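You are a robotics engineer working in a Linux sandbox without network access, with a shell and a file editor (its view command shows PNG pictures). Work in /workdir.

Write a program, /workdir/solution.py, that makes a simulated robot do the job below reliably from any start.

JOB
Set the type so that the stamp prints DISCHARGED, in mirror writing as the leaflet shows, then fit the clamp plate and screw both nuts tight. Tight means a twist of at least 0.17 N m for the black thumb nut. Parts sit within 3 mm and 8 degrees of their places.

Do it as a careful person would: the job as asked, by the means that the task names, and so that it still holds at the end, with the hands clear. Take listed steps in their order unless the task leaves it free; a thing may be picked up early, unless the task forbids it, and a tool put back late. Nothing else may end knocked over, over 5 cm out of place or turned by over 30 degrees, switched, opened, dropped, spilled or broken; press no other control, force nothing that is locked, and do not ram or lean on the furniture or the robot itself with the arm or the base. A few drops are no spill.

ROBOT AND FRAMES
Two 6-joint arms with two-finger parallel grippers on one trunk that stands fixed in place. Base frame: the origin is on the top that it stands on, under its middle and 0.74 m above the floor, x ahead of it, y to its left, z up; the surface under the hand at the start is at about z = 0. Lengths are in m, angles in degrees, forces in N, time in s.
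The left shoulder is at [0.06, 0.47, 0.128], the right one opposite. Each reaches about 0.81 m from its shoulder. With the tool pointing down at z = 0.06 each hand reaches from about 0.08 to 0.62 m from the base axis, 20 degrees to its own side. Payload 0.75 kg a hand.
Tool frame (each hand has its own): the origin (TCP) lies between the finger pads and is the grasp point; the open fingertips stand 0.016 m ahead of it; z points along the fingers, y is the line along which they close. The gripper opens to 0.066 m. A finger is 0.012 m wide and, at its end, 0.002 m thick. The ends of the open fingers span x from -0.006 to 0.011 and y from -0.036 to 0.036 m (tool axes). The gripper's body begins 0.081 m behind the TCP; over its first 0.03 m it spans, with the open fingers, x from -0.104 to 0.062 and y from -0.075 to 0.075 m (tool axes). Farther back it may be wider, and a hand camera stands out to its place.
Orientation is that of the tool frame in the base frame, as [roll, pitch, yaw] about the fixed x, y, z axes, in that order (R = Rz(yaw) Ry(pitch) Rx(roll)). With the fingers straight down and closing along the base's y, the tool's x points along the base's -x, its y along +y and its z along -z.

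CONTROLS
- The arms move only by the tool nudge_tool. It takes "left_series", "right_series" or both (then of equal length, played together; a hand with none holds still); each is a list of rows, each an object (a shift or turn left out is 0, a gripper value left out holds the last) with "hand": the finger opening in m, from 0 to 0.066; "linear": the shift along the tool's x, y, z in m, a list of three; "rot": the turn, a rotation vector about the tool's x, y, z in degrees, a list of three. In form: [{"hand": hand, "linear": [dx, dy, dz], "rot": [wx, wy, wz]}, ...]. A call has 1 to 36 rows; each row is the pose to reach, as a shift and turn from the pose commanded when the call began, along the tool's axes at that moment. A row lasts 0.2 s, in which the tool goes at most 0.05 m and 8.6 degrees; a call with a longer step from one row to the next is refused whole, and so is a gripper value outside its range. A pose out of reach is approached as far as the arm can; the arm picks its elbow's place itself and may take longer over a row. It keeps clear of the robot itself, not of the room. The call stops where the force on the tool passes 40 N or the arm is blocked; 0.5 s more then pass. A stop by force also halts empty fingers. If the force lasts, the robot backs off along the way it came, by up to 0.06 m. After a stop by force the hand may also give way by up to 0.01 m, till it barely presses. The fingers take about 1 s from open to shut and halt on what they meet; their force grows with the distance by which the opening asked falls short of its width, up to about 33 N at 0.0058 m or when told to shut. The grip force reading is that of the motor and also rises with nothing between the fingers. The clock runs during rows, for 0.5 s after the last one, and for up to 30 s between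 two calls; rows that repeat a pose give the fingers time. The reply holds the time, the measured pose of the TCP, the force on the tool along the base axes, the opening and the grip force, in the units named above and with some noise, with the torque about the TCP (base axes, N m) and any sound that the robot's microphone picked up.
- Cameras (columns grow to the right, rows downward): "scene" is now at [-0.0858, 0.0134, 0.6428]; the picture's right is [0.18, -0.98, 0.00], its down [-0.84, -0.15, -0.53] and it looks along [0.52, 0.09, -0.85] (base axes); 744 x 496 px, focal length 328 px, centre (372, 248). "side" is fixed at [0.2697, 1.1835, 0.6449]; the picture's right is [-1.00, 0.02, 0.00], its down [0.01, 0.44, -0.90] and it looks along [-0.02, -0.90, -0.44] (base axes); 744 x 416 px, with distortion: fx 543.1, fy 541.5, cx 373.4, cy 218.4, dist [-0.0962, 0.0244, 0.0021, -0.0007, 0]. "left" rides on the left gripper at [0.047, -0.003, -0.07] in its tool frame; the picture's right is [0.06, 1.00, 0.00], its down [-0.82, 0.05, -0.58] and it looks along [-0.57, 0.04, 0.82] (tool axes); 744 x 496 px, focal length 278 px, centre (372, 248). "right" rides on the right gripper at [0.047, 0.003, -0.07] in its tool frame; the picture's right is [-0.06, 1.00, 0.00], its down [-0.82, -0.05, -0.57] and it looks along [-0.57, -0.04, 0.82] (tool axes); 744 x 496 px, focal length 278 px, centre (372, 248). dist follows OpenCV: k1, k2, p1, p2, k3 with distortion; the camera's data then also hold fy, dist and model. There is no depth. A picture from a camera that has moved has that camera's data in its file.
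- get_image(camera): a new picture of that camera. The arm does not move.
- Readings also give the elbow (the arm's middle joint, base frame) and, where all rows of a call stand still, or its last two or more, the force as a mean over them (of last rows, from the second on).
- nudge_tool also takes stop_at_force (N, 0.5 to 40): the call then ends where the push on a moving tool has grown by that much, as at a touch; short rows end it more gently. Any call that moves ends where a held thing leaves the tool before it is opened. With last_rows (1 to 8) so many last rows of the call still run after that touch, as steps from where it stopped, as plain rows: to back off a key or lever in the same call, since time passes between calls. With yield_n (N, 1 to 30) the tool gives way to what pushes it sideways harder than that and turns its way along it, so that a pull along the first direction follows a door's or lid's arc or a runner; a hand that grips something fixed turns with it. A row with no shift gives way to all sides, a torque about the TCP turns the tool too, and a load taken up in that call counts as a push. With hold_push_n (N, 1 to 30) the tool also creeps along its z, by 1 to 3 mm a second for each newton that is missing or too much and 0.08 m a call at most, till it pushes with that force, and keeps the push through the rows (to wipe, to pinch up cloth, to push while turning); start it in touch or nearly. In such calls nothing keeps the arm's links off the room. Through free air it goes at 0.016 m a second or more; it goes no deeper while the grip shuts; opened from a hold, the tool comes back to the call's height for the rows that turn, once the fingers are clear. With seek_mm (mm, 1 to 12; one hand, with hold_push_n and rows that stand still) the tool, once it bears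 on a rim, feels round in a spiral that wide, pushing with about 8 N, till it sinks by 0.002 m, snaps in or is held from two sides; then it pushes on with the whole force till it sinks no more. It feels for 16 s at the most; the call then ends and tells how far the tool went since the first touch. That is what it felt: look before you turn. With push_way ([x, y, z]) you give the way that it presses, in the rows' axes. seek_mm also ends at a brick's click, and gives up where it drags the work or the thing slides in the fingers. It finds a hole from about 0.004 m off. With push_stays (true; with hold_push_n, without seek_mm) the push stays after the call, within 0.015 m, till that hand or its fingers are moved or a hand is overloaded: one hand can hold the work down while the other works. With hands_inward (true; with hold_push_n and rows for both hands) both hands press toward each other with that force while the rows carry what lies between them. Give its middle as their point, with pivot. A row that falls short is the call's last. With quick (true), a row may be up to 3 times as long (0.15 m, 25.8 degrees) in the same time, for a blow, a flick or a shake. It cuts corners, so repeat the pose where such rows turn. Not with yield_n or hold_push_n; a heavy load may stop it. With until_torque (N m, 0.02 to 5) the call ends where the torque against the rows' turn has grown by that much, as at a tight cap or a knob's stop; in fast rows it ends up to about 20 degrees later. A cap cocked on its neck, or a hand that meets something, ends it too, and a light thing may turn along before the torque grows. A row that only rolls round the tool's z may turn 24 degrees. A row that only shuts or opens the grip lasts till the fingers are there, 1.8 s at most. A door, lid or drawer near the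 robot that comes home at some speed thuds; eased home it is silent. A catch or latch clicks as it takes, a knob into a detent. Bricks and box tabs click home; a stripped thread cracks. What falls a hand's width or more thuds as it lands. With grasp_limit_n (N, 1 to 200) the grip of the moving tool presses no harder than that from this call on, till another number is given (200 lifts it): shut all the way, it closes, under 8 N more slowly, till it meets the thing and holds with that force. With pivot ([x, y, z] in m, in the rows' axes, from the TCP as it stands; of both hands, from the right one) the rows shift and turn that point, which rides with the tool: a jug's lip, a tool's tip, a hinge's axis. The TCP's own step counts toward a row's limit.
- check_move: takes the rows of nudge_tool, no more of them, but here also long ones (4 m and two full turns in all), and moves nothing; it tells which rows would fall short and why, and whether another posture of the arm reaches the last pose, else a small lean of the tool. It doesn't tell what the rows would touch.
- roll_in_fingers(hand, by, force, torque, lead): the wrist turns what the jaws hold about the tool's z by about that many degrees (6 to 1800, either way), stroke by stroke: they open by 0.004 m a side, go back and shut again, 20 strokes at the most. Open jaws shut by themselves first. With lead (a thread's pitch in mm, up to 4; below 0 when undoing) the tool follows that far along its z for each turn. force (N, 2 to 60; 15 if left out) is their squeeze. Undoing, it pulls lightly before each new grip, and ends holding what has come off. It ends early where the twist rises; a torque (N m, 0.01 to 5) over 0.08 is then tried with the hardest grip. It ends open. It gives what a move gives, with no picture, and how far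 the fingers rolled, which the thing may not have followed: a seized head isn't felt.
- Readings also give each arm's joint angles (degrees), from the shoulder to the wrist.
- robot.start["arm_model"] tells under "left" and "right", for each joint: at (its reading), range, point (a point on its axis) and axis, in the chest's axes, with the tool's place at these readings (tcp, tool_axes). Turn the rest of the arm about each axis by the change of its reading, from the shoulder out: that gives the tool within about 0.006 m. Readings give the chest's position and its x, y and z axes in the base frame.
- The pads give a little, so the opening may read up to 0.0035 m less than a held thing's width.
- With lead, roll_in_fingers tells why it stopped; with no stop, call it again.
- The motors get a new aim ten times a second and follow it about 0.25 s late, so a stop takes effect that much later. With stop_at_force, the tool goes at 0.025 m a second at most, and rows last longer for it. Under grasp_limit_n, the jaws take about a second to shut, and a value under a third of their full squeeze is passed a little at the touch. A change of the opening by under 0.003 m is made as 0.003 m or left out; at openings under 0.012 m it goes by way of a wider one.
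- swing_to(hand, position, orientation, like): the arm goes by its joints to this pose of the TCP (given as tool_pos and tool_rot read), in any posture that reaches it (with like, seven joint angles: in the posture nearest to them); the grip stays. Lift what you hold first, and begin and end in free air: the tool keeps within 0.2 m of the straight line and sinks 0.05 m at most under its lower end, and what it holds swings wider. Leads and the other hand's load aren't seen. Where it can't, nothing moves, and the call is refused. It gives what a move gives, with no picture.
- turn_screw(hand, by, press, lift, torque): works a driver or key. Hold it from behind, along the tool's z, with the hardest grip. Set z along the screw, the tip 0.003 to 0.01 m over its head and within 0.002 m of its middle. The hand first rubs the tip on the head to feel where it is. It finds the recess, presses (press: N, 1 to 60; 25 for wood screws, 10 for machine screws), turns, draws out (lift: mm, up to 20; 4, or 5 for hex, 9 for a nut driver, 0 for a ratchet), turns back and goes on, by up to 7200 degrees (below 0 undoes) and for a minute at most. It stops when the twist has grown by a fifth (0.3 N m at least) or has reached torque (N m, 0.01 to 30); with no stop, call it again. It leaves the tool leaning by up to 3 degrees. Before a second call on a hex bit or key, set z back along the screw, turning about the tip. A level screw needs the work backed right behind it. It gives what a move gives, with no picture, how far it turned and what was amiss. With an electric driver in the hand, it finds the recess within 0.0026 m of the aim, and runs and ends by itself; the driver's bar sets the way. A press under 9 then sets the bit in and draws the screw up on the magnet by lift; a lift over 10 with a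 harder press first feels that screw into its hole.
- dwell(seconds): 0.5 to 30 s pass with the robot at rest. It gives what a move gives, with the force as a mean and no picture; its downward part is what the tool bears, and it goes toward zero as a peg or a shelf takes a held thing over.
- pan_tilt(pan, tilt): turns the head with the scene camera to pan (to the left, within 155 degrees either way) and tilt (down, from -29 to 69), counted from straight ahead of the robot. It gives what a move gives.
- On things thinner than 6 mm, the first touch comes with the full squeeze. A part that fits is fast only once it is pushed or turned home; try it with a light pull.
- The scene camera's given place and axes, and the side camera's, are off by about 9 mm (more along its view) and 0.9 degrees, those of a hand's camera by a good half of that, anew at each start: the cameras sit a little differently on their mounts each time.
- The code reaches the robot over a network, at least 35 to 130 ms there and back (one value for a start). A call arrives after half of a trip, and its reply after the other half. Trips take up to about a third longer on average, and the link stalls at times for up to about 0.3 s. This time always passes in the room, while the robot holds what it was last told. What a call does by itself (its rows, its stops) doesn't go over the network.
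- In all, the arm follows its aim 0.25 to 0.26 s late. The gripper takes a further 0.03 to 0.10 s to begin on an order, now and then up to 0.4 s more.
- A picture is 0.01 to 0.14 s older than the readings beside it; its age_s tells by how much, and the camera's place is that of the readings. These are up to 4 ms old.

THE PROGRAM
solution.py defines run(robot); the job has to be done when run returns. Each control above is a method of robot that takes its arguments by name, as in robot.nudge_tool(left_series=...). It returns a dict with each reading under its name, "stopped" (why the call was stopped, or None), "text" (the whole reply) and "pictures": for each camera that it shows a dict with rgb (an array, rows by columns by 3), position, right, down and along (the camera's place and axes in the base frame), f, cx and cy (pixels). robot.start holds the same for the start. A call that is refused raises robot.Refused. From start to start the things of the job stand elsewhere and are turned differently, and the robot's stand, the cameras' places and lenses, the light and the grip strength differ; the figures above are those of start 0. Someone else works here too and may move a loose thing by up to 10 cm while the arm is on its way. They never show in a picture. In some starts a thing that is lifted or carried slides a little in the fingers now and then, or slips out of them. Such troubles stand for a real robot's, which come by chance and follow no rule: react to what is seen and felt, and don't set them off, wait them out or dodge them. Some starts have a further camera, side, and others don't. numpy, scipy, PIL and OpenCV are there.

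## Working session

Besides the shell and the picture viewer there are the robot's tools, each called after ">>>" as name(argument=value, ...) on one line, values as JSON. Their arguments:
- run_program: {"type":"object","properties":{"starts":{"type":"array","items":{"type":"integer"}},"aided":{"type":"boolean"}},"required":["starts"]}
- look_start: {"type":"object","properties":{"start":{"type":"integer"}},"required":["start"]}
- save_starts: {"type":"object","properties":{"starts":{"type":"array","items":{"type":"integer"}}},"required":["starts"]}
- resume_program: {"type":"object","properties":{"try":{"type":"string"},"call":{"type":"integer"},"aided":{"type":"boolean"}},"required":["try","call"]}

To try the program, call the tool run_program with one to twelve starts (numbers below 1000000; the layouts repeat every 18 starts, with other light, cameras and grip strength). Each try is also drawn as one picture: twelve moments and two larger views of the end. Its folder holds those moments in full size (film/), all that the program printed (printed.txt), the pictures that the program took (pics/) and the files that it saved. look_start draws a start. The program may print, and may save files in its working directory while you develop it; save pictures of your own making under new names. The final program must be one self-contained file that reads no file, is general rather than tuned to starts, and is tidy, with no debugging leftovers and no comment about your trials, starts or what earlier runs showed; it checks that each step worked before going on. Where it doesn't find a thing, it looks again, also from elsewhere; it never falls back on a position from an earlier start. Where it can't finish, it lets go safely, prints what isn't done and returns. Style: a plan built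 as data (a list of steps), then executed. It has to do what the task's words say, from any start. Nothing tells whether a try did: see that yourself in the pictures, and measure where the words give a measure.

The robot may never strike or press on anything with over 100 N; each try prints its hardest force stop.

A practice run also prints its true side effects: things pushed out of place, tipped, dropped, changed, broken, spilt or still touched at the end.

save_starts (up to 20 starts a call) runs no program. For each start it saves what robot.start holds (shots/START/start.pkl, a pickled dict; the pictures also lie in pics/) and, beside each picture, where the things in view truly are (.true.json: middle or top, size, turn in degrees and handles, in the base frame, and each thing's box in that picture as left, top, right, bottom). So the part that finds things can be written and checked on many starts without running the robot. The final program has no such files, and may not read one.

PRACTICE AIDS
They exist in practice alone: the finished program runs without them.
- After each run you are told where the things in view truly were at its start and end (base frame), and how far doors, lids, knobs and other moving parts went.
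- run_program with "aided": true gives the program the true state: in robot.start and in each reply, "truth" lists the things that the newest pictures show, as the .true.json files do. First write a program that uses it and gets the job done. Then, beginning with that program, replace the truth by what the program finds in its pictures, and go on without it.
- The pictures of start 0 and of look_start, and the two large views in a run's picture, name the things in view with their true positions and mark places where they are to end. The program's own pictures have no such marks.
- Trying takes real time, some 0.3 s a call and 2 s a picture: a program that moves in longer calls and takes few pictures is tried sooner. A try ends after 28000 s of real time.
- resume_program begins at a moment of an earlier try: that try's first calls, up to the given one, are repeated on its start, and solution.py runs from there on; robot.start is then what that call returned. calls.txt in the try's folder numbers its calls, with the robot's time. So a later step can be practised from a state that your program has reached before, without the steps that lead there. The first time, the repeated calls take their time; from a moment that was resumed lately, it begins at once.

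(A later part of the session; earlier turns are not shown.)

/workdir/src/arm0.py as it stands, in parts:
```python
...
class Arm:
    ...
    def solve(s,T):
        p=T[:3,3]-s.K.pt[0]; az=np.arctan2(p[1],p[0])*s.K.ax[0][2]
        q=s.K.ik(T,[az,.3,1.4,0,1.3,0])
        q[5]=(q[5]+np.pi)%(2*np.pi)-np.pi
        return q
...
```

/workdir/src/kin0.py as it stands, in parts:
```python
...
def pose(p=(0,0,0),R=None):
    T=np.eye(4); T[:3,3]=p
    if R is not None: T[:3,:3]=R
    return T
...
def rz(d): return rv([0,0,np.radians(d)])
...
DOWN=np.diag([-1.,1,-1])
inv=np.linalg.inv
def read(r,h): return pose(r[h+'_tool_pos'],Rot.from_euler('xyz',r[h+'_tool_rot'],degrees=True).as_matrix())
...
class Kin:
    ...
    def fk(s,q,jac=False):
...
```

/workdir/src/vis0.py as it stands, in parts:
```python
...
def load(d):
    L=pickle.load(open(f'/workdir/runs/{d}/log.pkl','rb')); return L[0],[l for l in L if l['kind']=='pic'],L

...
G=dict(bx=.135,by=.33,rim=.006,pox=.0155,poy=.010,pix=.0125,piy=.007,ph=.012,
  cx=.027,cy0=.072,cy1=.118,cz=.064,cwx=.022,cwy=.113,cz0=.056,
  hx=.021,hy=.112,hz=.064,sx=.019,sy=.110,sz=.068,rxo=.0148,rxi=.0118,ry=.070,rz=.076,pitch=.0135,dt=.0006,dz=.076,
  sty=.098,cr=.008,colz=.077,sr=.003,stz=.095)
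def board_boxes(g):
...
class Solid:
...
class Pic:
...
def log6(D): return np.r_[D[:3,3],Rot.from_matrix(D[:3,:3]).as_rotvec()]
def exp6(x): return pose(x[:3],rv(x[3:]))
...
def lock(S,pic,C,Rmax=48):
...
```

View /workdir/v/a.png

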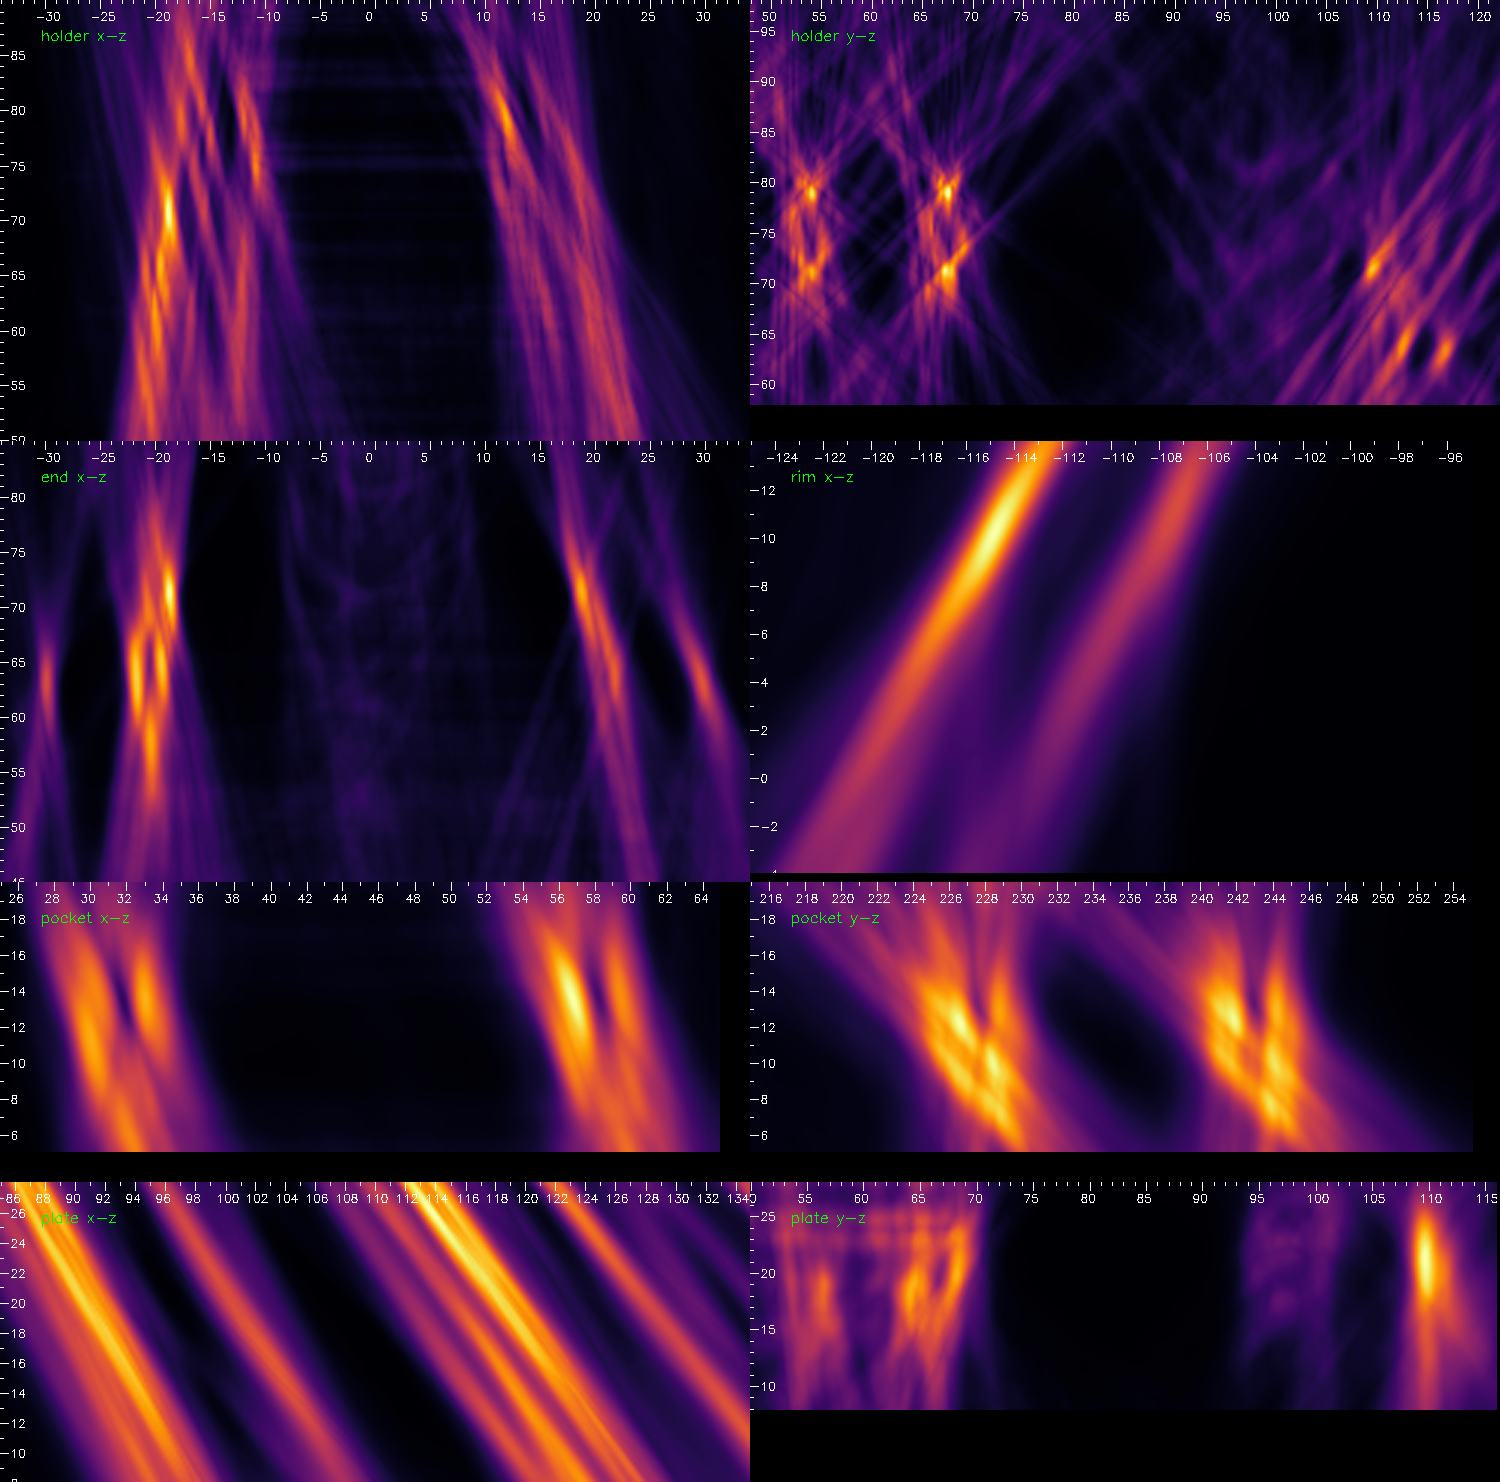

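```bash
cd /workdir; python3 /tmp/ba2.py '{"rim":0.008,"pox":0.0147,"poy":0.0092,"pix":0.012,"piy":0.0065,"ph":0.013,"cx":0.030,"cy0":0.073,"cy1":0.117,"cz":0.064,"cwx":0.0218,"cwy":0.1128,"cz0":0.056,"hx":0.021,"hy":0.112,"hz":0.0665,"sx":0.019,"sy":0.110,"sz":0.0715,"rxo":0.0156,"rxi":0.0116,"ry":0.0705,"rz":0.0797,"pitch":0.01342,"dt":0.0006,"dz":0.0797,"sty":0.098,"cr":0.008,"colz":0.0805,"sr":0.0025}' '[[3,0.7],[3,0.5],[3,0.5],[2,0.4],[2,0.4]]'; python3 /tmp/sweep.py; python3 - <<'E'
import cv2
a=cv2.imread('v/a.png'); cv2.imwrite('v/a.png',a[:880])
E
```

```text
3 0.7 0.7029617728224573
3 0.5 0.6611585356357343
3 0.5 0.6653265471327137
2 0.4 0.6234295332598753
2 0.4 0.6244118806520185
{'bx': 135.0, 'by': 330.0, 'rim': 7.4, 'pox': 14.62, 'poy': 9.05, 'pix': 11.96, 'piy': 6.4, 'ph': 13.1, 'cx': 29.76, 'cy0': 73.22, 'cy1': 116.69, 'cz': 63.58, 'cwx': 21.63, 'cwy': 110.19, 'cz0': 52.17, 'hx': 20.16, 'hy': 112.26, 'hz': 63.37, 'sx': 18.77, 'sy': 109.71, 'sz': 71.92, 'rxo': 15.65, 'rxi': 11.81, 'ry': 69.94, 'rz': 80.45, 'pitch': 13.47, 'dt': 0.64, 'dz': 79.88, 'sty': 97.9, 'cr': 7.9, 'colz': 81.25, 'sr': 1.91, 'stz': 95.0}
[0.6 0.6 0.6 0.7 0.7 0.7 0.7 0.7 0.6 0.7 0.6 0.6 0.5 0.5 0.5 0.7 0.7 0.6 0.6 0.6 0.7 0.7 0.7 0.6 0.7 0.6 0.7 0.6 0.6 0.6 0.6 0.5 0.7 0.7 0.6 0.6 0.6
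 0.6 0.7 0.7 0.6 0.7 0.6 0.7 0.5 0.5 0.5 0.5 0.5 0.7 0.7 0.7 0.5 0.6 0.7 0.7 0.8 0.7 0.7 0.7 0.7 0.6 0.3 0.6 0.4 0.5 0.8 0.7]
```

View /workdir/v/a.png

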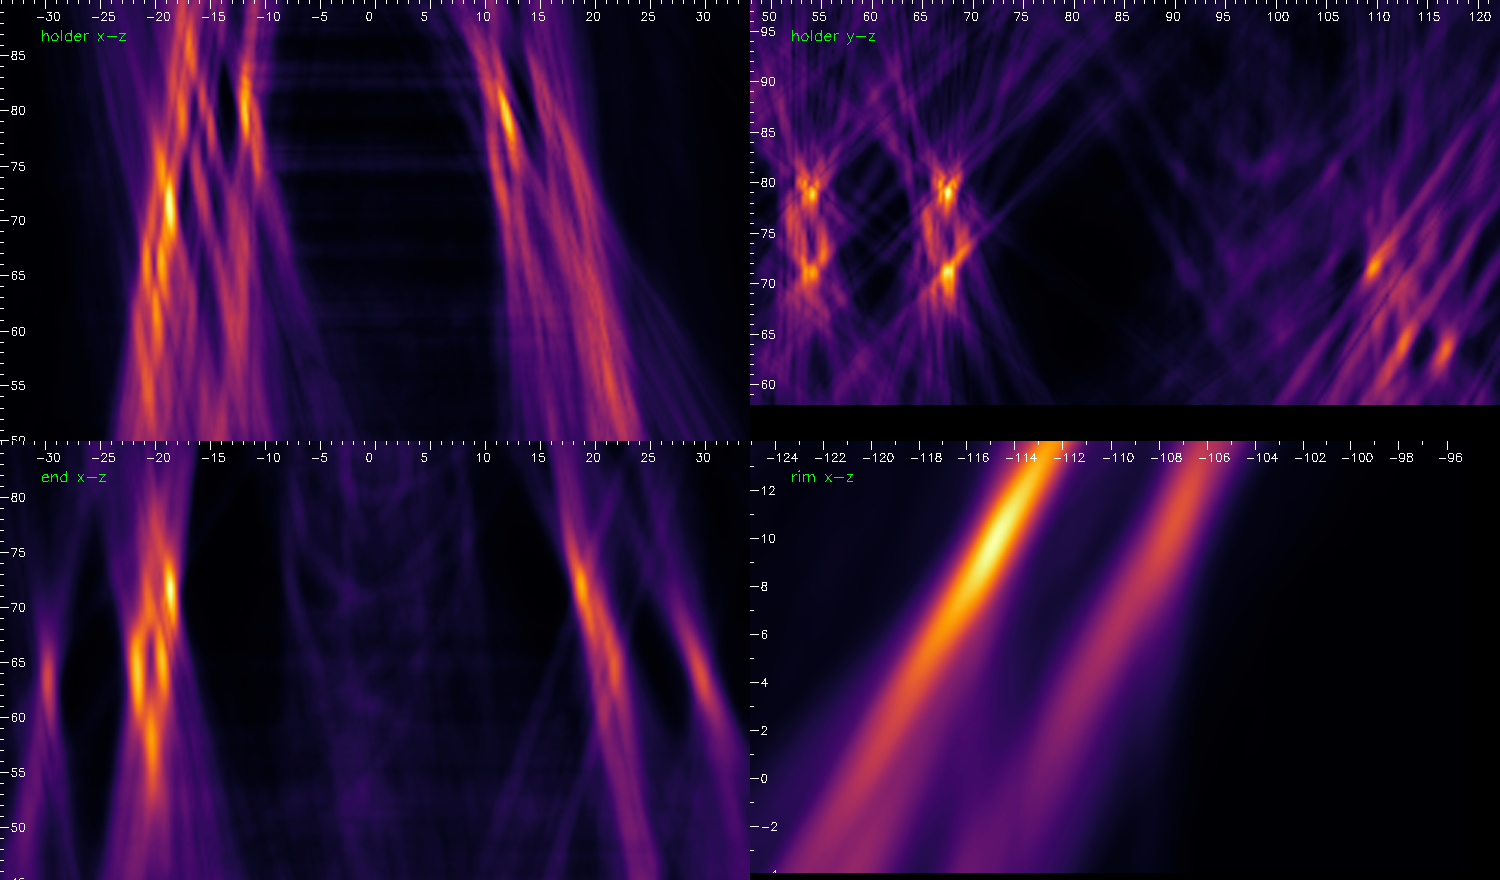

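```bash
cd /workdir; cat >> src/vis0.py <<'E'
G.update(rim=.0075,pox=.0146,poy=.0091,pix=.0119,piy=.0064,ph=.013,cx=.0298,cy0=.0732,cy1=.1167,cz=.0637,cwx=.0217,cwy=.1127,cz0=.056,hx=.0207,hy=.1118,hz=.066,sx=.0188,sy=.1097,sz=.0718,rxo=.0156,rxi=.0118,ry=.070,rz=.0802,pitch=.01348,dt=.00065,dz=.0798,sty=.098,cr=.0079,colz=.0812,sr=.002)
E
cat > /tmp/poses.py <<'E'
import sys,time,json; sys.path[:0]=['tools','src']
from vis0 import *
S=Solid(*board_boxes(G)); out={}
for d in sys.argv[2:]:
    h,L,A=load(d); res=[]; last={}
    for l in A:
        if l['kind']=='move': last[l['h']]=l
        if l['kind']!='pic': continue
        pic=Pic(l['pic'],l['w']); C=pic.C.copy(); C[:3,3]-=h['H']
        C1,q,H=lock(S,pic,C)
        res.append(dict(h=l['h'],tag=l['tag'],q=l['q'],qc=l['qc'],dq=last[l['h']]['q']-last[l['h']]['q0'],C0=C,C=C1,score=q,H=H,T=l['T']))
    out[d]=res
pickle.dump(out,open(sys.argv[1],'wb'))
E
export OMP_NUM_THREADS=1; python3 /tmp/poses.py /tmp/p1.pkl 007_start0 007_start4 & python3 /tmp/poses.py /tmp/p2.pkl 006_start10 007_start11; wait
cat > /tmp/kf.py <<'E'
import sys,time,json; sys.path[:0]=['tools','src']
from vis0 import *
from scipy.optimize import least_squares
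np.set_printoptions(precision=2,suppress=True,linewidth=170)
P={**pickle.load(open('/tmp/p1.pkl','rb')),**pickle.load(open('/tmp/p2.pkl','rb'))}
def grav(K,q):
    T,Jm=K.fk(q,True); r=np.hypot(*(T[:2,3]-K.pt[0][:2]))
    e=.3059*np.sin(q[1]+.197)
    return np.array([0,r,r-e,0,0,0])
for d,res in P.items():
    h,_,_=load(d)
    for hand in('left','right'):
        K=Kin(h['start'],hand); R=[r for r in res if r['h']==hand and r['H'] is not None and r['score']>.45]
        Hs=pose(h['H'])
        X0=inv(K.fk(R[0]['q']))@Hs@R[0]['C0']
        def resid(x,mode,raw=False):
            o=[]
            for r in R:
                dq=x[:6]+grav(K,r['q'])*x[12:18]*(mode>0)+np.sign(r['q']-r['qc'])*np.array([1,0,0,1,1,1])*x[18:24]*(mode>1)
                Tr=Hs@r['C0']@inv(X0)
                Tm=K.fk(r['q']+dq)@inv(K.fk(r['q']))@Tr
                C=inv(Hs)@Tm@X0@exp6(x[6:12])
                e=log6(inv(r['C'])@C)
                if raw:
                    Xt=X0@exp6(x[6:12]); e=log6(inv(r['C']@inv(Xt))@C@inv(Xt)); o.append(np.r_[e[:3]*1e3,np.degrees(e[3:])])
                else: o.append(np.linalg.cholesky(inv(inv(r['H']+np.eye(6))+np.diag([.0005**2]*3+[.003**2]*3))).T@e)
            return np.array(o) if raw else np.r_[np.ravel(o),x/np.r_[[.05]*6,[.005]*3,[.01]*3,[.1]*6,[.02]*6]]
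        for mode in (0,1,2):
            s=least_squares(resid,np.zeros(24),args=(mode,),loss='cauchy',f_scale=2); e=resid(s.x,mode,True)
            if mode==0: print(d,hand,len(R))
            print('  ',mode,'mad',np.median(abs(e),0)*1.48,'off',np.degrees(s.x[:6]),'mount',s.x[6:9]*1e3,np.degrees(s.x[9:12]),'g',np.degrees(s.x[13:15]),'bl',np.degrees(s.x[18:24])[[0,3,4,5]],'bad',(abs(e[:,:3]).max(1)>4).sum())
E
python3 /tmp/kf.py
```

```text
007_start0 left 31
   0 mad [0.28 0.41 0.83 0.24 0.26 0.06] off [-0.15  0.26 -0.03  0.04 -0.    2.57] mount [ -0.2   -0.32 -13.41] [-0.13 -0.18 -0.24] g [0. 0.] bl [0. 0. 0. 0.] bad 0
   1 mad [0.31 0.38 0.92 0.23 0.27 0.06] off [-0.15  0.35 -0.56  0.04 -0.08  2.57] mount [ -0.23  -0.1  -13.74] [-0.12 -0.19 -0.24] g [-0.18  2.07] bl [0. 0. 0. 0.] bad 0
   2 mad [0.31 0.39 0.92 0.28 0.25 0.07] off [-0.15  0.36 -0.53  0.05 -0.1   2.57] mount [ -0.24  -0.05 -13.86] [-0.12 -0.19 -0.25] g [-0.18  2.03] bl [ 0.01  0.04 -0.02 -0.  ] bad 0
007_start0 right 31
   0 mad [0.93 0.9  0.97 0.28 0.12 0.13] off [-1.06  0.26 -1.29  1.23  2.68 -0.21] mount [-1.22 -0.44  3.96] [ 0.27 -0.19 -0.12] g [0. 0.] bl [0. 0. 0. 0.] bad 1
   1 mad [0.54 0.79 0.36 0.24 0.16 0.11] off [-1.05  1.29 -1.58  1.22  2.33 -0.21] mount [-1.34  0.86  1.73] [ 0.18 -0.18 -0.13] g [-1.85  1.75] bl [0. 0. 0. 0.] bad 1
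   2 mad [0.57 0.88 0.37 0.25 0.16 0.09] off [-1.05  1.28 -1.55  1.22  2.34 -0.21] mount [-1.32  0.83  1.76] [ 0.18 -0.19 -0.13] g [-1.84  1.64] bl [ 0.02  0.02 -0.    0.01] bad 1
007_start4 left 31
   0 mad [0.67 0.8  1.14 0.21 0.18 0.07] off [-0.28 -0.26  0.87  1.59 -1.34 -0.97] mount [-2.54  6.15  4.19] [-0.36 -0.47 -0.2 ] g [0. 0.] bl [0. 0. 0. 0.] bad 4
   1 mad [0.54 0.7  0.77 0.19 0.29 0.06] off [-0.27 -0.96  1.01  1.59 -1.05 -0.97] mount [-2.57  5.18  5.81] [-0.32 -0.46 -0.21] g [ 1.37 -1.13] bl [0. 0. 0. 0.] bad 4
   2 mad [0.53 0.74 0.75 0.19 0.31 0.06] off [-0.28 -0.96  1.02  1.6  -1.06 -0.97] mount [-2.57  5.21  5.76] [-0.32 -0.46 -0.2 ] g [ 1.37 -1.12] bl [-0.01  0.02 -0.01  0.01] bad 4
007_start4 right 33
   0 mad [0.37 0.44 0.81 0.15 0.19 0.06] off [-0.97 -0.17 -0.01  2.37  0.42 -2.05] mount [ 1.99 -4.43  1.94] [ 0.12 -0.08 -0.16] g [0. 0.] bl [0. 0. 0. 0.] bad 1
   1 mad [0.31 0.46 0.59 0.12 0.17 0.06] off [-0.96 -0.53 -0.32  2.37  0.4  -2.04] mount [ 2.06 -4.58  2.23] [ 0.14 -0.09 -0.17] g [0.59 1.25] bl [0. 0. 0. 0.] bad 1
   2 mad [0.3  0.43 0.59 0.13 0.17 0.06] off [-0.97 -0.53 -0.32  2.37  0.39 -2.04] mount [ 2.06 -4.55  2.21] [ 0.14 -0.09 -0.17] g [0.59 1.27] bl [ 0.01 -0.   -0.    0.01] bad 1
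006_start10 left 31
   0 mad [0.4  0.99 0.87 0.41 0.42 0.11] off [-0.05  0.49  0.06  0.12 -0.24  2.49] mount [-2.01  2.95 -3.02] [-0.39 -0.19 -0.23] g [0. 0.] bl [0. 0. 0. 0.] bad 2
   1 mad [0.38 0.73 0.89 0.37 0.41 0.11] off [-0.05  0.08  0.04  0.1  -0.05  2.5 ] mount [-2.06  2.37 -2.06] [-0.35 -0.19 -0.24] g [ 0.88 -0.31] bl [0. 0. 0. 0.] bad 2
   2 mad [0.47 0.88 0.89 0.35 0.41 0.1 ] off [-0.05  0.12  0.04  0.11 -0.1   2.5 ] mount [-2.04  2.54 -2.26] [-0.37 -0.2  -0.24] g [ 0.79 -0.16] bl [ 0.01 -0.05 -0.05  0.01] bad 2
006_start10 right 33
   0 mad [1.24 0.95 1.05 0.19 0.23 0.12] off [-1.51  0.19 -0.67  2.56  2.12  0.83] mount [-2.06 -1.08  6.19] [-0.12 -0.05  0.04] g [0. 0.] bl [0. 0. 0. 0.] bad 3
   1 mad [1.38 0.85 0.79 0.18 0.26 0.12] off [-1.5   0.18 -2.83  2.55  1.88  0.84] mount [-1.97 -0.3   5.16] [-0.1  -0.04  0.05] g [0.01 8.36] bl [0. 0. 0. 0.] bad 3
   2 mad [0.99 0.96 0.8  0.16 0.25 0.11] off [-1.5   0.16 -2.76  2.55  1.89  0.83] mount [-1.98 -0.37  5.24] [-0.09 -0.03  0.05] g [0.04 8.07] bl [-0.04  0.03  0.    0.01] bad 4
007_start11 left 31
   0 mad [1.09 0.64 1.09 0.17 0.18 0.06] off [ 0.54  1.3  -1.3  -3.84  1.98  1.41] mount [-0.65  3.54 -5.31] [-0.29 -0.28 -0.28] g [0. 0.] bl [0. 0. 0. 0.] bad 3
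   1 mad [1.09 0.51 1.2  0.2  0.22 0.08] off [ 0.54  2.23 -1.37 -3.85  1.57  1.44] mount [-0.6   4.62 -7.66] [-0.33 -0.26 -0.26] g [-1.82  1.06] bl [0. 0. 0. 0.] bad 2
   2 mad [0.98 0.6  1.26 0.2  0.19 0.07] off [ 0.55  2.21 -1.37 -3.81  1.59  1.44] mount [-0.57  4.58 -7.62] [-0.33 -0.26 -0.26] g [-1.78  1.  ] bl [ 0.02 -0.05  0.03  0.01] bad 2
007_start11 right 29
   0 mad [0.55 0.78 1.43 0.4  0.34 0.06] off [ 0.71  1.31 -1.08 -3.22  1.37 -1.15] mount [-3.47  2.22 -0.46] [-0.61 -0.38 -0.29] g [0. 0.] bl [0. 0. 0. 0.] bad 2
   1 mad [0.63 0.69 1.47 0.42 0.41 0.05] off [ 0.69  1.72 -1.76 -3.22  1.12 -1.15] mount [-3.46  2.9  -1.73] [-0.65 -0.37 -0.29] g [-0.86  3.  ] bl [0. 0. 0. 0.] bad 2
   2 mad [0.75 0.64 1.46 0.4  0.35 0.07] off [ 0.69  1.75 -1.75 -3.21  1.1  -1.16] mount [-3.44  3.01 -1.92] [-0.66 -0.38 -0.28] g [-0.91  3.09] bl [ 0.02  0.02 -0.06 -0.01] bad 2
```

```bash
cd /workdir; cat > /tmp/kf2.py <<'E'
import sys,time,json; sys.path[:0]=['tools','src']
from vis0 import *
np.set_printoptions(precision=2,suppress=True,linewidth=190)
P={**pickle.load(open('/tmp/p1.pkl','rb')),**pickle.load(open('/tmp/p2.pkl','rb'))}
def feats(K,q,X0):
    T,Jm=K.fk(q,True); r=np.hypot(*(T[:2,3]-K.pt[0][:2])); e=.3059*np.sin(q[1]+.197); R=T[:3,:3]
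    F={}
    F['off']=Jm*.03
    c=R@X0[:3,3]; Rc=R@X0[:3,:3]
    F['mount']=np.block([[Rc*.006,np.cross(c,Rc.T).T*.01],[np.zeros((3,3)),Rc*.01]])
    F['grav']=Jm[:,1:3]*[r-.4,r-e-.25]*.05
    b=T[:3,3]-K.pt[1]
    F['base']=np.block([[np.eye(3)*.004,np.cross(np.eye(3),b).T*.005],[np.zeros((3,3)),np.eye(3)*.005]])
    rad=np.r_[b[:2],0]/r; w=T[:3,3]-R[:,2]*.2; el=K.pt[1]+rad*e+[0,0,.3059*np.cos(q[1]+.197)]
    F['len']=np.vstack([np.c_[el-K.pt[1],w-el,R[:,2]*.2]*.01,np.zeros((3,3))])
    F['gain']=Jm*(q-[.9,.3,1.5,0,1.3,0])*.01
    F['ecc']=np.c_[Jm*np.sin(q),Jm*np.cos(q)]*.005
    F['ecc2']=np.c_[Jm*np.sin(2*q),Jm*np.cos(2*q)]*.003
    return F
sets=[['off','mount'],['off','mount','grav'],['off','mount','base'],['off','mount','len'],['off','mount','gain'],['off','mount','ecc'],['off','mount','base','grav'],['off','mount','base','len'],['off','mount','base','grav','len'],['off','mount','base','grav','len','gain','ecc','ecc2']]
tot={i:[] for i in range(len(sets))}
for d,res in P.items():
    h,_,_=load(d)
    for hand in('left','right'):
        K=Kin(h['start'],hand); R=[r for r in res if r['h']==hand and r['H'] is not None and r['score']>.5]
        Hs=pose(h['H']); X0=inv(K.fk(R[0]['q']))@Hs@R[0]['C0']
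        Y=[];Fs=[];W=[]
        for r in R:
            A=Hs@r['C0']@inv(X0); B=Hs@r['C']@inv(X0)
            Y.append(np.r_[B[:3,3]-A[:3,3],Rot.from_matrix(B[:3,:3]@A[:3,:3].T).as_rotvec()]); Fs.append(feats(K,r['q'],X0))
            M=Fs[-1]['mount']/([.006]*3+[.01]*3); W.append(np.linalg.cholesky(inv(M@inv(r['H']+np.eye(6))@M.T+np.diag([.0003**2]*3+[.002**2]*3))).T)
        Y=np.array(Y);W=np.array(W)
        for k,s in enumerate(sets):
            F=np.array([np.hstack([f[n] for n in s]) for f in Fs]); w=np.ones(len(R))
            for it in range(8):
                A=(W@F*w[:,None,None]).reshape(-1,F.shape[2]); b=((W@Y[...,None])[...,0]*w[:,None]).ravel()
                x=np.linalg.solve(A.T@A+np.eye(F.shape[2]),A.T@b); e=Y-F@x; w=1/np.sqrt(1+((W@e[...,None])**2).sum((1,2))/12)
            tot[k].append(e*[1e3,1e3,1e3,57.3,57.3,57.3])
            if k==8: print(d,hand,'mount',x[6:9]*6,'base',x[12:15]*4,x[15:18]*.286,'grav',x[18:20]*2.86,'len%',x[20:])
for k,s in enumerate(sets): print(s,np.median(abs(np.vstack(tot[k])),0)*1.48)
E
python3 /tmp/kf2.py
```

```text
007_start0 left mount [ -0.85  -2.07 -10.68] base [ 0.83 -0.54  2.33] [0.42 0.37 0.  ] grav [0.16 1.44] len% [-0.09 -0.01 -0.42]
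007_start0 right mount [-0.96  0.68  1.9 ] base [ 4.37 -0.97 -0.04] [-0.23  0.67 -0.01] grav [-0.8   0.16] len% [ 0.1  -0.24  0.06]
007_start4 left mount [-2.79  6.31  4.25] base [-3.49  1.06 -1.56] [0.2  0.04 0.02] grav [-0.09 -0.05] len% [-0.02 -0.05 -0.01]
007_start4 right mount [ 2.14 -4.09  1.13] base [ 0.26 -2.13  2.13] [-0.26  0.15 -0.02] grav [-0.18  1.82] len% [ 0.08 -0.07  0.18]
006_start10 left mount [-2.28  2.09 -1.12] base [-0.59  0.25  0.68] [ 0.32 -0.14  0.  ] grav [-0.12  0.07] len% [-0.03 -0.05 -0.12]
006_start10 right mount [-1.79 -0.29  4.58] base [ 4.22 -2.12  2.55] [-0.27 -0.13 -0.03] grav [-0.6   1.57] len% [-0.03 -0.08  0.22]
007_start11 left mount [-0.73  3.2  -5.3 ] base [ 5.29 -3.26  0.29] [ 0.55 -0.03 -0.03] grav [-0.48  0.05] len% [ 0.05 -0.1  -0.34]
007_start11 right mount [-3.71  2.47 -0.19] base [3.15 2.9  0.68] [-0.78 -0.02  0.02] grav [0.56 0.48] len% [-0.03  0.18 -0.09]
['off', 'mount'] [0.68 0.67 1.01 0.28 0.22 0.08]
['off', 'mount', 'grav'] [0.64 0.6  0.76 0.23 0.2  0.08]
['off', 'mount', 'base'] [0.3  0.33 0.63 0.19 0.14 0.06]
['off', 'mount', 'len'] [0.63 0.54 0.74 0.22 0.18 0.08]
['off', 'mount', 'gain'] [0.49 0.59 0.81 0.23 0.18 0.1 ]
['off', 'mount', 'ecc'] [0.46 0.57 0.76 0.24 0.19 0.09]
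['off', 'mount', 'base', 'grav'] [0.32 0.33 0.62 0.19 0.13 0.06]
['off', 'mount', 'base', 'len'] [0.3  0.33 0.65 0.19 0.14 0.06]
['off', 'mount', 'base', 'grav', 'len'] [0.31 0.33 0.61 0.19 0.13 0.06]
['off', 'mount', 'base', 'grav', 'len', 'gain', 'ecc', 'ecc2'] [0.32 0.31 0.55 0.18 0.13 0.06]
```

```bash
cd /workdir
python3 - <<'E'
import sys; sys.path[:0]=['tools','src']
from vis0 import *; from plot import grid
h,L,_=load('007_start4')
print([(k,l['w']) for k,l in enumerate(L) if l['h']=='left'][8:31])
ims=[]
for k,(x0,y0) in ((8,(0,160)),(13,(0,160))):
    im=(255*(L[k]['pic']['rgb'][y0:,:744,::-1]/255.)**.45).astype(np.uint8); im=cv2.resize(im,None,fx=2,fy=2,interpolation=cv2.INTER_CUBIC)
    for x in range(0,744,50): cv2.putText(im,str(x),(x*2,12),0,.4,(255,0,255)); cv2.line(im,(x*2,0),(x*2,6),(255,0,255))
    for y in range(200,496,50): cv2.putText(im,str(y),(0,(y-y0)*2),0,.4,(255,0,255))
    ims.append(im)
cv2.imwrite('v/a.png',np.vstack(ims))
E
```

```text
[(8, 0.066), (9, 0.066), (10, 0.066), (11, 0.0166), (12, 0.0166), (13, 0.0166), (14, 0.0166), (15, 0.0166), (16, 0.0166), (17, 0.0254), (18, 0.0254), (19, 0.0336), (20, 0.0336), (21, 0.0336), (22, 0.0336), (23, 0.0336), (24, 0.0336), (25, 0.0336), (26, 0.0336), (27, 0.0336), (28, 0.0336), (29, 0.0336), (30, 0.0)]
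```

View /workdir/v/a.png

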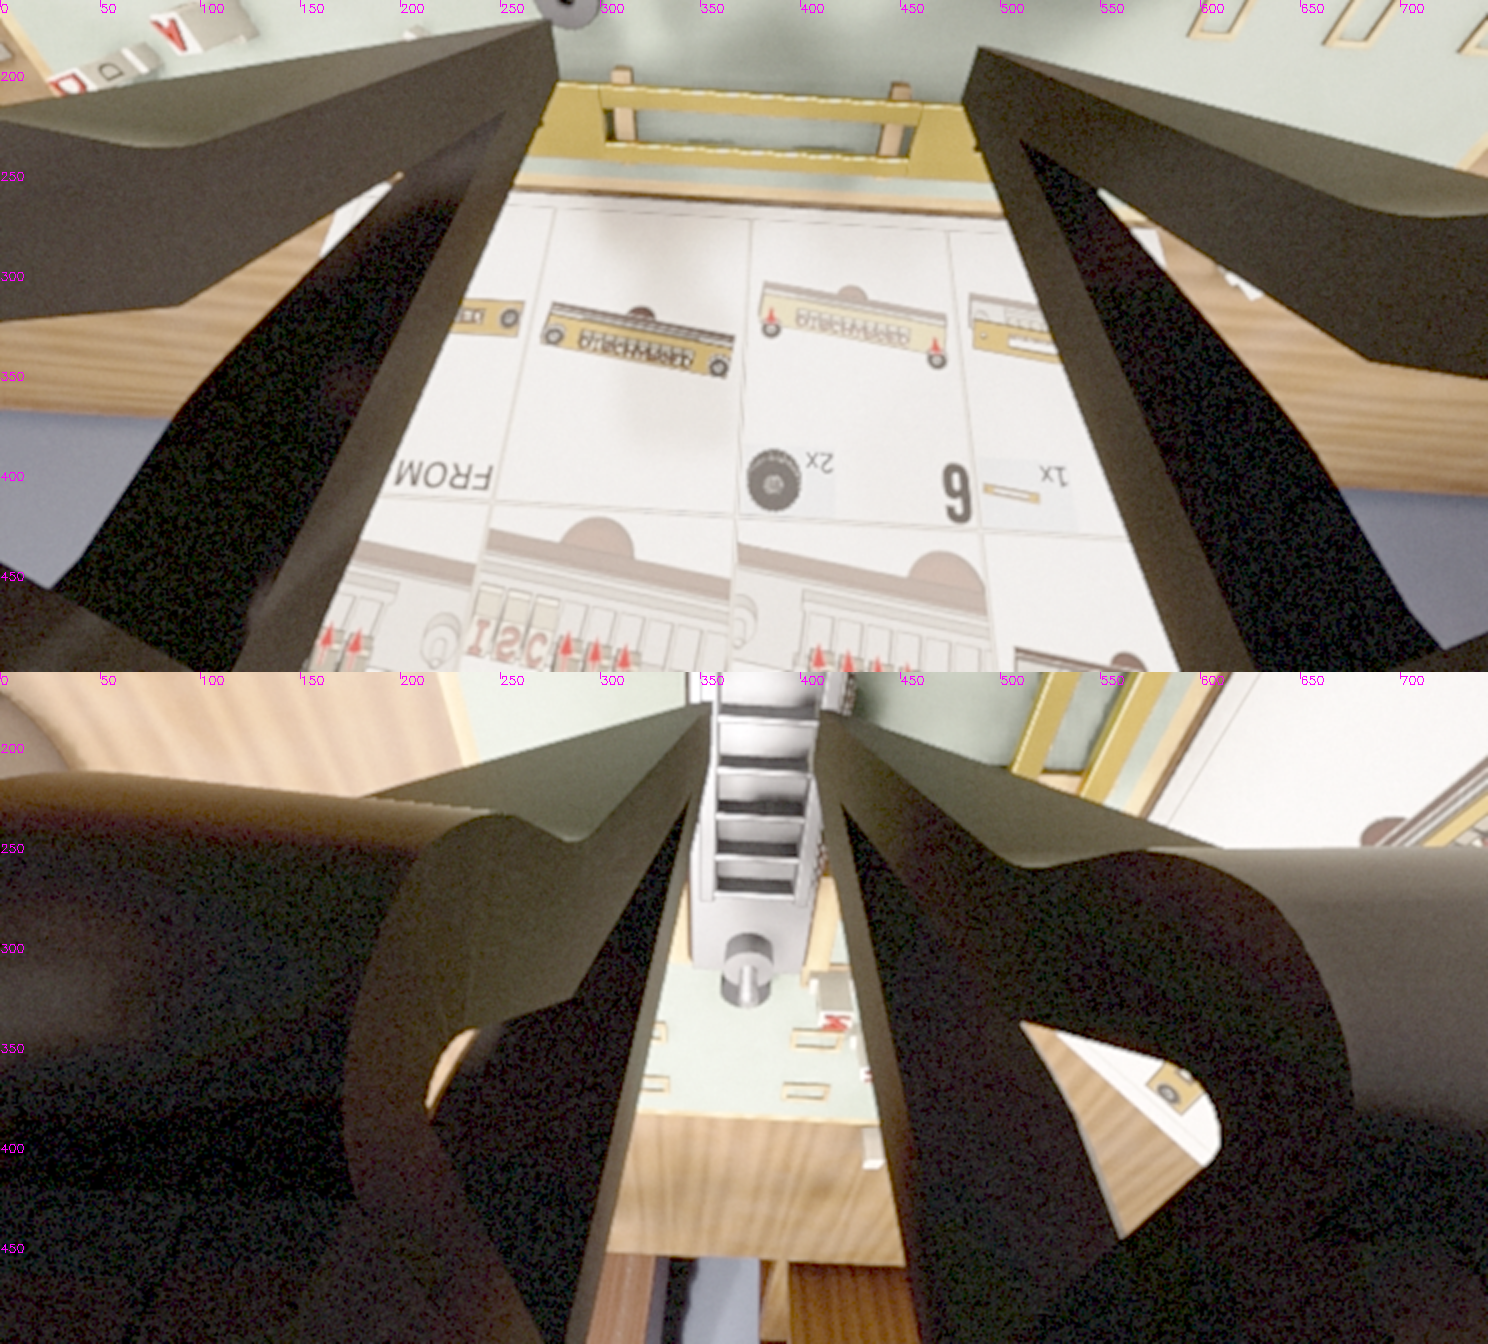

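```bash
cd /workdir; cat > /tmp/fing.py <<'E'
import sys; sys.path[:0]=['tools','src']
src=open('/tmp/kf2.py').read().split('sets=')[0]; exec(src)
from scipy.optimize import least_squares
from plot import grid
data=[]
for d,res in P.items():
    h,L,_=load(d)
    for hand in('left','right'):
        K=Kin(h['start'],hand); R=[r for r in res if r['h']==hand and r['H'] is not None and r['score']>.5]
        Hs=pose(h['H']); X0=inv(K.fk(R[0]['q']))@Hs@R[0]['C0']
        Y=[];Fs=[];W=[]
        for r in R:
            A=Hs@r['C0']@inv(X0); B=Hs@r['C']@inv(X0)
            Y.append(np.r_[B[:3,3]-A[:3,3],Rot.from_matrix(B[:3,:3]@A[:3,:3].T).as_rotvec()]); Fs.append(feats(K,r['q'],X0))
            M=Fs[-1]['mount']/([.006]*3+[.01]*3); W.append(np.linalg.cholesky(inv(M@inv(r['H']+np.eye(6))@M.T+np.diag([.0005**2]*3+[.003**2]*3))).T)
        Y=np.array(Y);W=np.array(W)
        F=np.array([np.hstack([f[n] for n in ('mount','off','base')]) for f in Fs]); w=np.ones(len(R))
        for it in range(8):
            A=(W@F*w[:,None,None]).reshape(-1,F.shape[2]); b=((W@Y[...,None])[...,0]*w[:,None]).ravel()
            Cv=inv(A.T@A+np.eye(F.shape[2])); x=Cv@A.T@b; e=Y-F@x; w=1/np.sqrt(1+((W@e[...,None])**2).sum((1,2))/12)
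        sc=np.array([.006]*3+[.01]*3); m=x[:6]*sc; Cm=Cv[:6,:6]*np.outer(sc,sc)
        # silhouettes: per opening, a bright composite shows the fingers as the darkest part
        obs=[]
        for wv in sorted({l['w'] for l in L if l['h']==hand}):
            ims=np.array([l['pic']['rgb'] for l in L if l['h']==hand and l['w']==wv],np.float32)
            if len(ims)<4: continue
            obs.append((wv,Pic(dict(L[0]['pic'],rgb=np.median(ims,0).astype(np.uint8)))))
        data.append(dict(d=d,hand=hand,X0=X0,m=m,Cm=Cm,obs=obs))
        print(d,hand,X0[:3,3]*1e3,m[:3]*1e3,np.sqrt(np.diag(Cm))[:3]*1e3,[o[0] for o in obs])
def model(p,w):
    n,f,a,c=np.r_[p[0:3]],np.r_[p[3:6]],np.r_[p[6:8],-.02],np.r_[p[8:10],-.045]
    Pn=[];Tn=[]
    for s in(1,-1):
        for u,v,k in((n,a,16),(n,f,8),(f,c,24)):
            t=np.linspace(.12,.88,k)[:,None] if k==8 else np.linspace(.04,1,k)[:,None]; Q=u+(v-u)*t; Q[:,1]+=w/2; Pn.append(Q*[1,s,1]); Tn.append(np.tile((v-u)*[1,s,1],(k,1)))
    return np.vstack(Pn),np.vstack(Tn)
D=data[2]; X=D['X0']@exp6(D['m']); f=277.8
def hit(u,v,y):
    d=X[:3,:3]@[(u-371.5)/f,(v-247.5)/f,1]; return X[:3,3]+d*(y-X[1,3])/d[1]
print(hit(274,171,-.033),hit(279,204,-.033),hit(490,183,.033),hit(481,211,.033),hit(160,470,-.033),hit(580,470,.033))
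n,fa=hit(274,171,-.033),hit(279,204,-.033)
best=[]
for yy in np.arange(.005,.04,.002): best.append((yy,hit(50,215,-.033-yy),hit(200,220,-.0083-yy)))
for b in best: print(b[0].round(3),b[1]*1e3,b[2]*1e3)
pickle.dump(data,open('/tmp/fing.pkl','wb'))
E
python3 /tmp/fing.py
```

```text
007_start0 left [ 48.03  -2.25 -69.52] [ -0.78  -1.87 -11.01] [0.48 1.17 1.68] [0.0174, 0.0344, 0.066]
007_start0 right [ 46.62   2.64 -68.8 ] [-0.97  0.63  2.08] [0.46 1.2  1.72] [0.0168, 0.0338, 0.066]
007_start4 left [ 48.05  -2.04 -69.23] [-2.75  6.06  4.53] [0.49 1.1  1.58] [0.0166, 0.0336, 0.066]
007_start4 right [ 46.42   2.78 -68.82] [ 2.13 -3.76  0.68] [0.46 1.13 1.64] [0.0166, 0.0336, 0.066]
006_start10 left [ 47.84  -2.56 -69.16] [-2.23  2.02 -1.15] [0.48 1.1  1.59] [0.0175, 0.0343, 0.0659]
006_start10 right [ 46.73   2.96 -68.61] [-1.83  0.13  4.09] [0.46 1.09 1.57] [0.0175, 0.0335, 0.0659]
007_start11 left [ 47.55  -2.4  -69.14] [-0.71  3.45 -5.69] [0.48 1.08 1.55] [0.0174, 0.0344, 0.0659]
007_start11 right [ 46.3    3.15 -68.89] [-3.71  2.31 -0.04] [0.47 1.22 1.75] [0.0172, 0.0342, 0.0659]
[ 0.01 -0.03  0.01] [-0.   -0.03  0.01] [0.01 0.03 0.01] [-0.    0.03  0.01] [-0.01 -0.03 -0.05] [-0.01  0.03 -0.05]
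0.005 [ 24.14 -38.   -43.18] [ 32.35 -13.3  -56.  ]
0.007 [ 23.17 -40.   -41.65] [ 30.57 -15.3  -53.1 ]
0.009 [ 22.21 -42.   -40.11] [ 28.79 -17.3  -50.19]
0.011 [ 21.25 -44.   -38.58] [ 27.   -19.3  -47.29]
0.013 [ 20.29 -46.   -37.04] [ 25.22 -21.3  -44.38]
0.015 [ 19.32 -48.   -35.51] [ 23.44 -23.3  -41.48]
0.017 [ 18.36 -50.   -33.97] [ 21.66 -25.3  -38.57]
0.019 [ 17.4  -52.   -32.44] [ 19.87 -27.3  -35.67]
0.021 [ 16.44 -54.   -30.91] [ 18.09 -29.3  -32.76]
0.023 [ 15.47 -56.   -29.37] [ 16.31 -31.3  -29.86]
0.025 [ 14.51 -58.   -27.84] [ 14.53 -33.3  -26.95]
0.027 [ 13.55 -60.   -26.3 ] [ 12.74 -35.3  -24.05]
0.029 [ 12.59 -62.   -24.77] [ 10.96 -37.3  -21.14]
0.031 [ 11.62 -64.   -23.23] [  9.18 -39.3  -18.24]
0.033 [ 10.66 -66.   -21.7 ] [  7.4  -41.3  -15.33]
0.035 [  9.7  -68.   -20.16] [  5.61 -43.3  -12.43]
0.037 [  8.74 -70.   -18.63] [  3.83 -45.3   -9.52]
0.039 [  7.77 -72.   -17.09] [  2.05 -47.3   -6.62]
```

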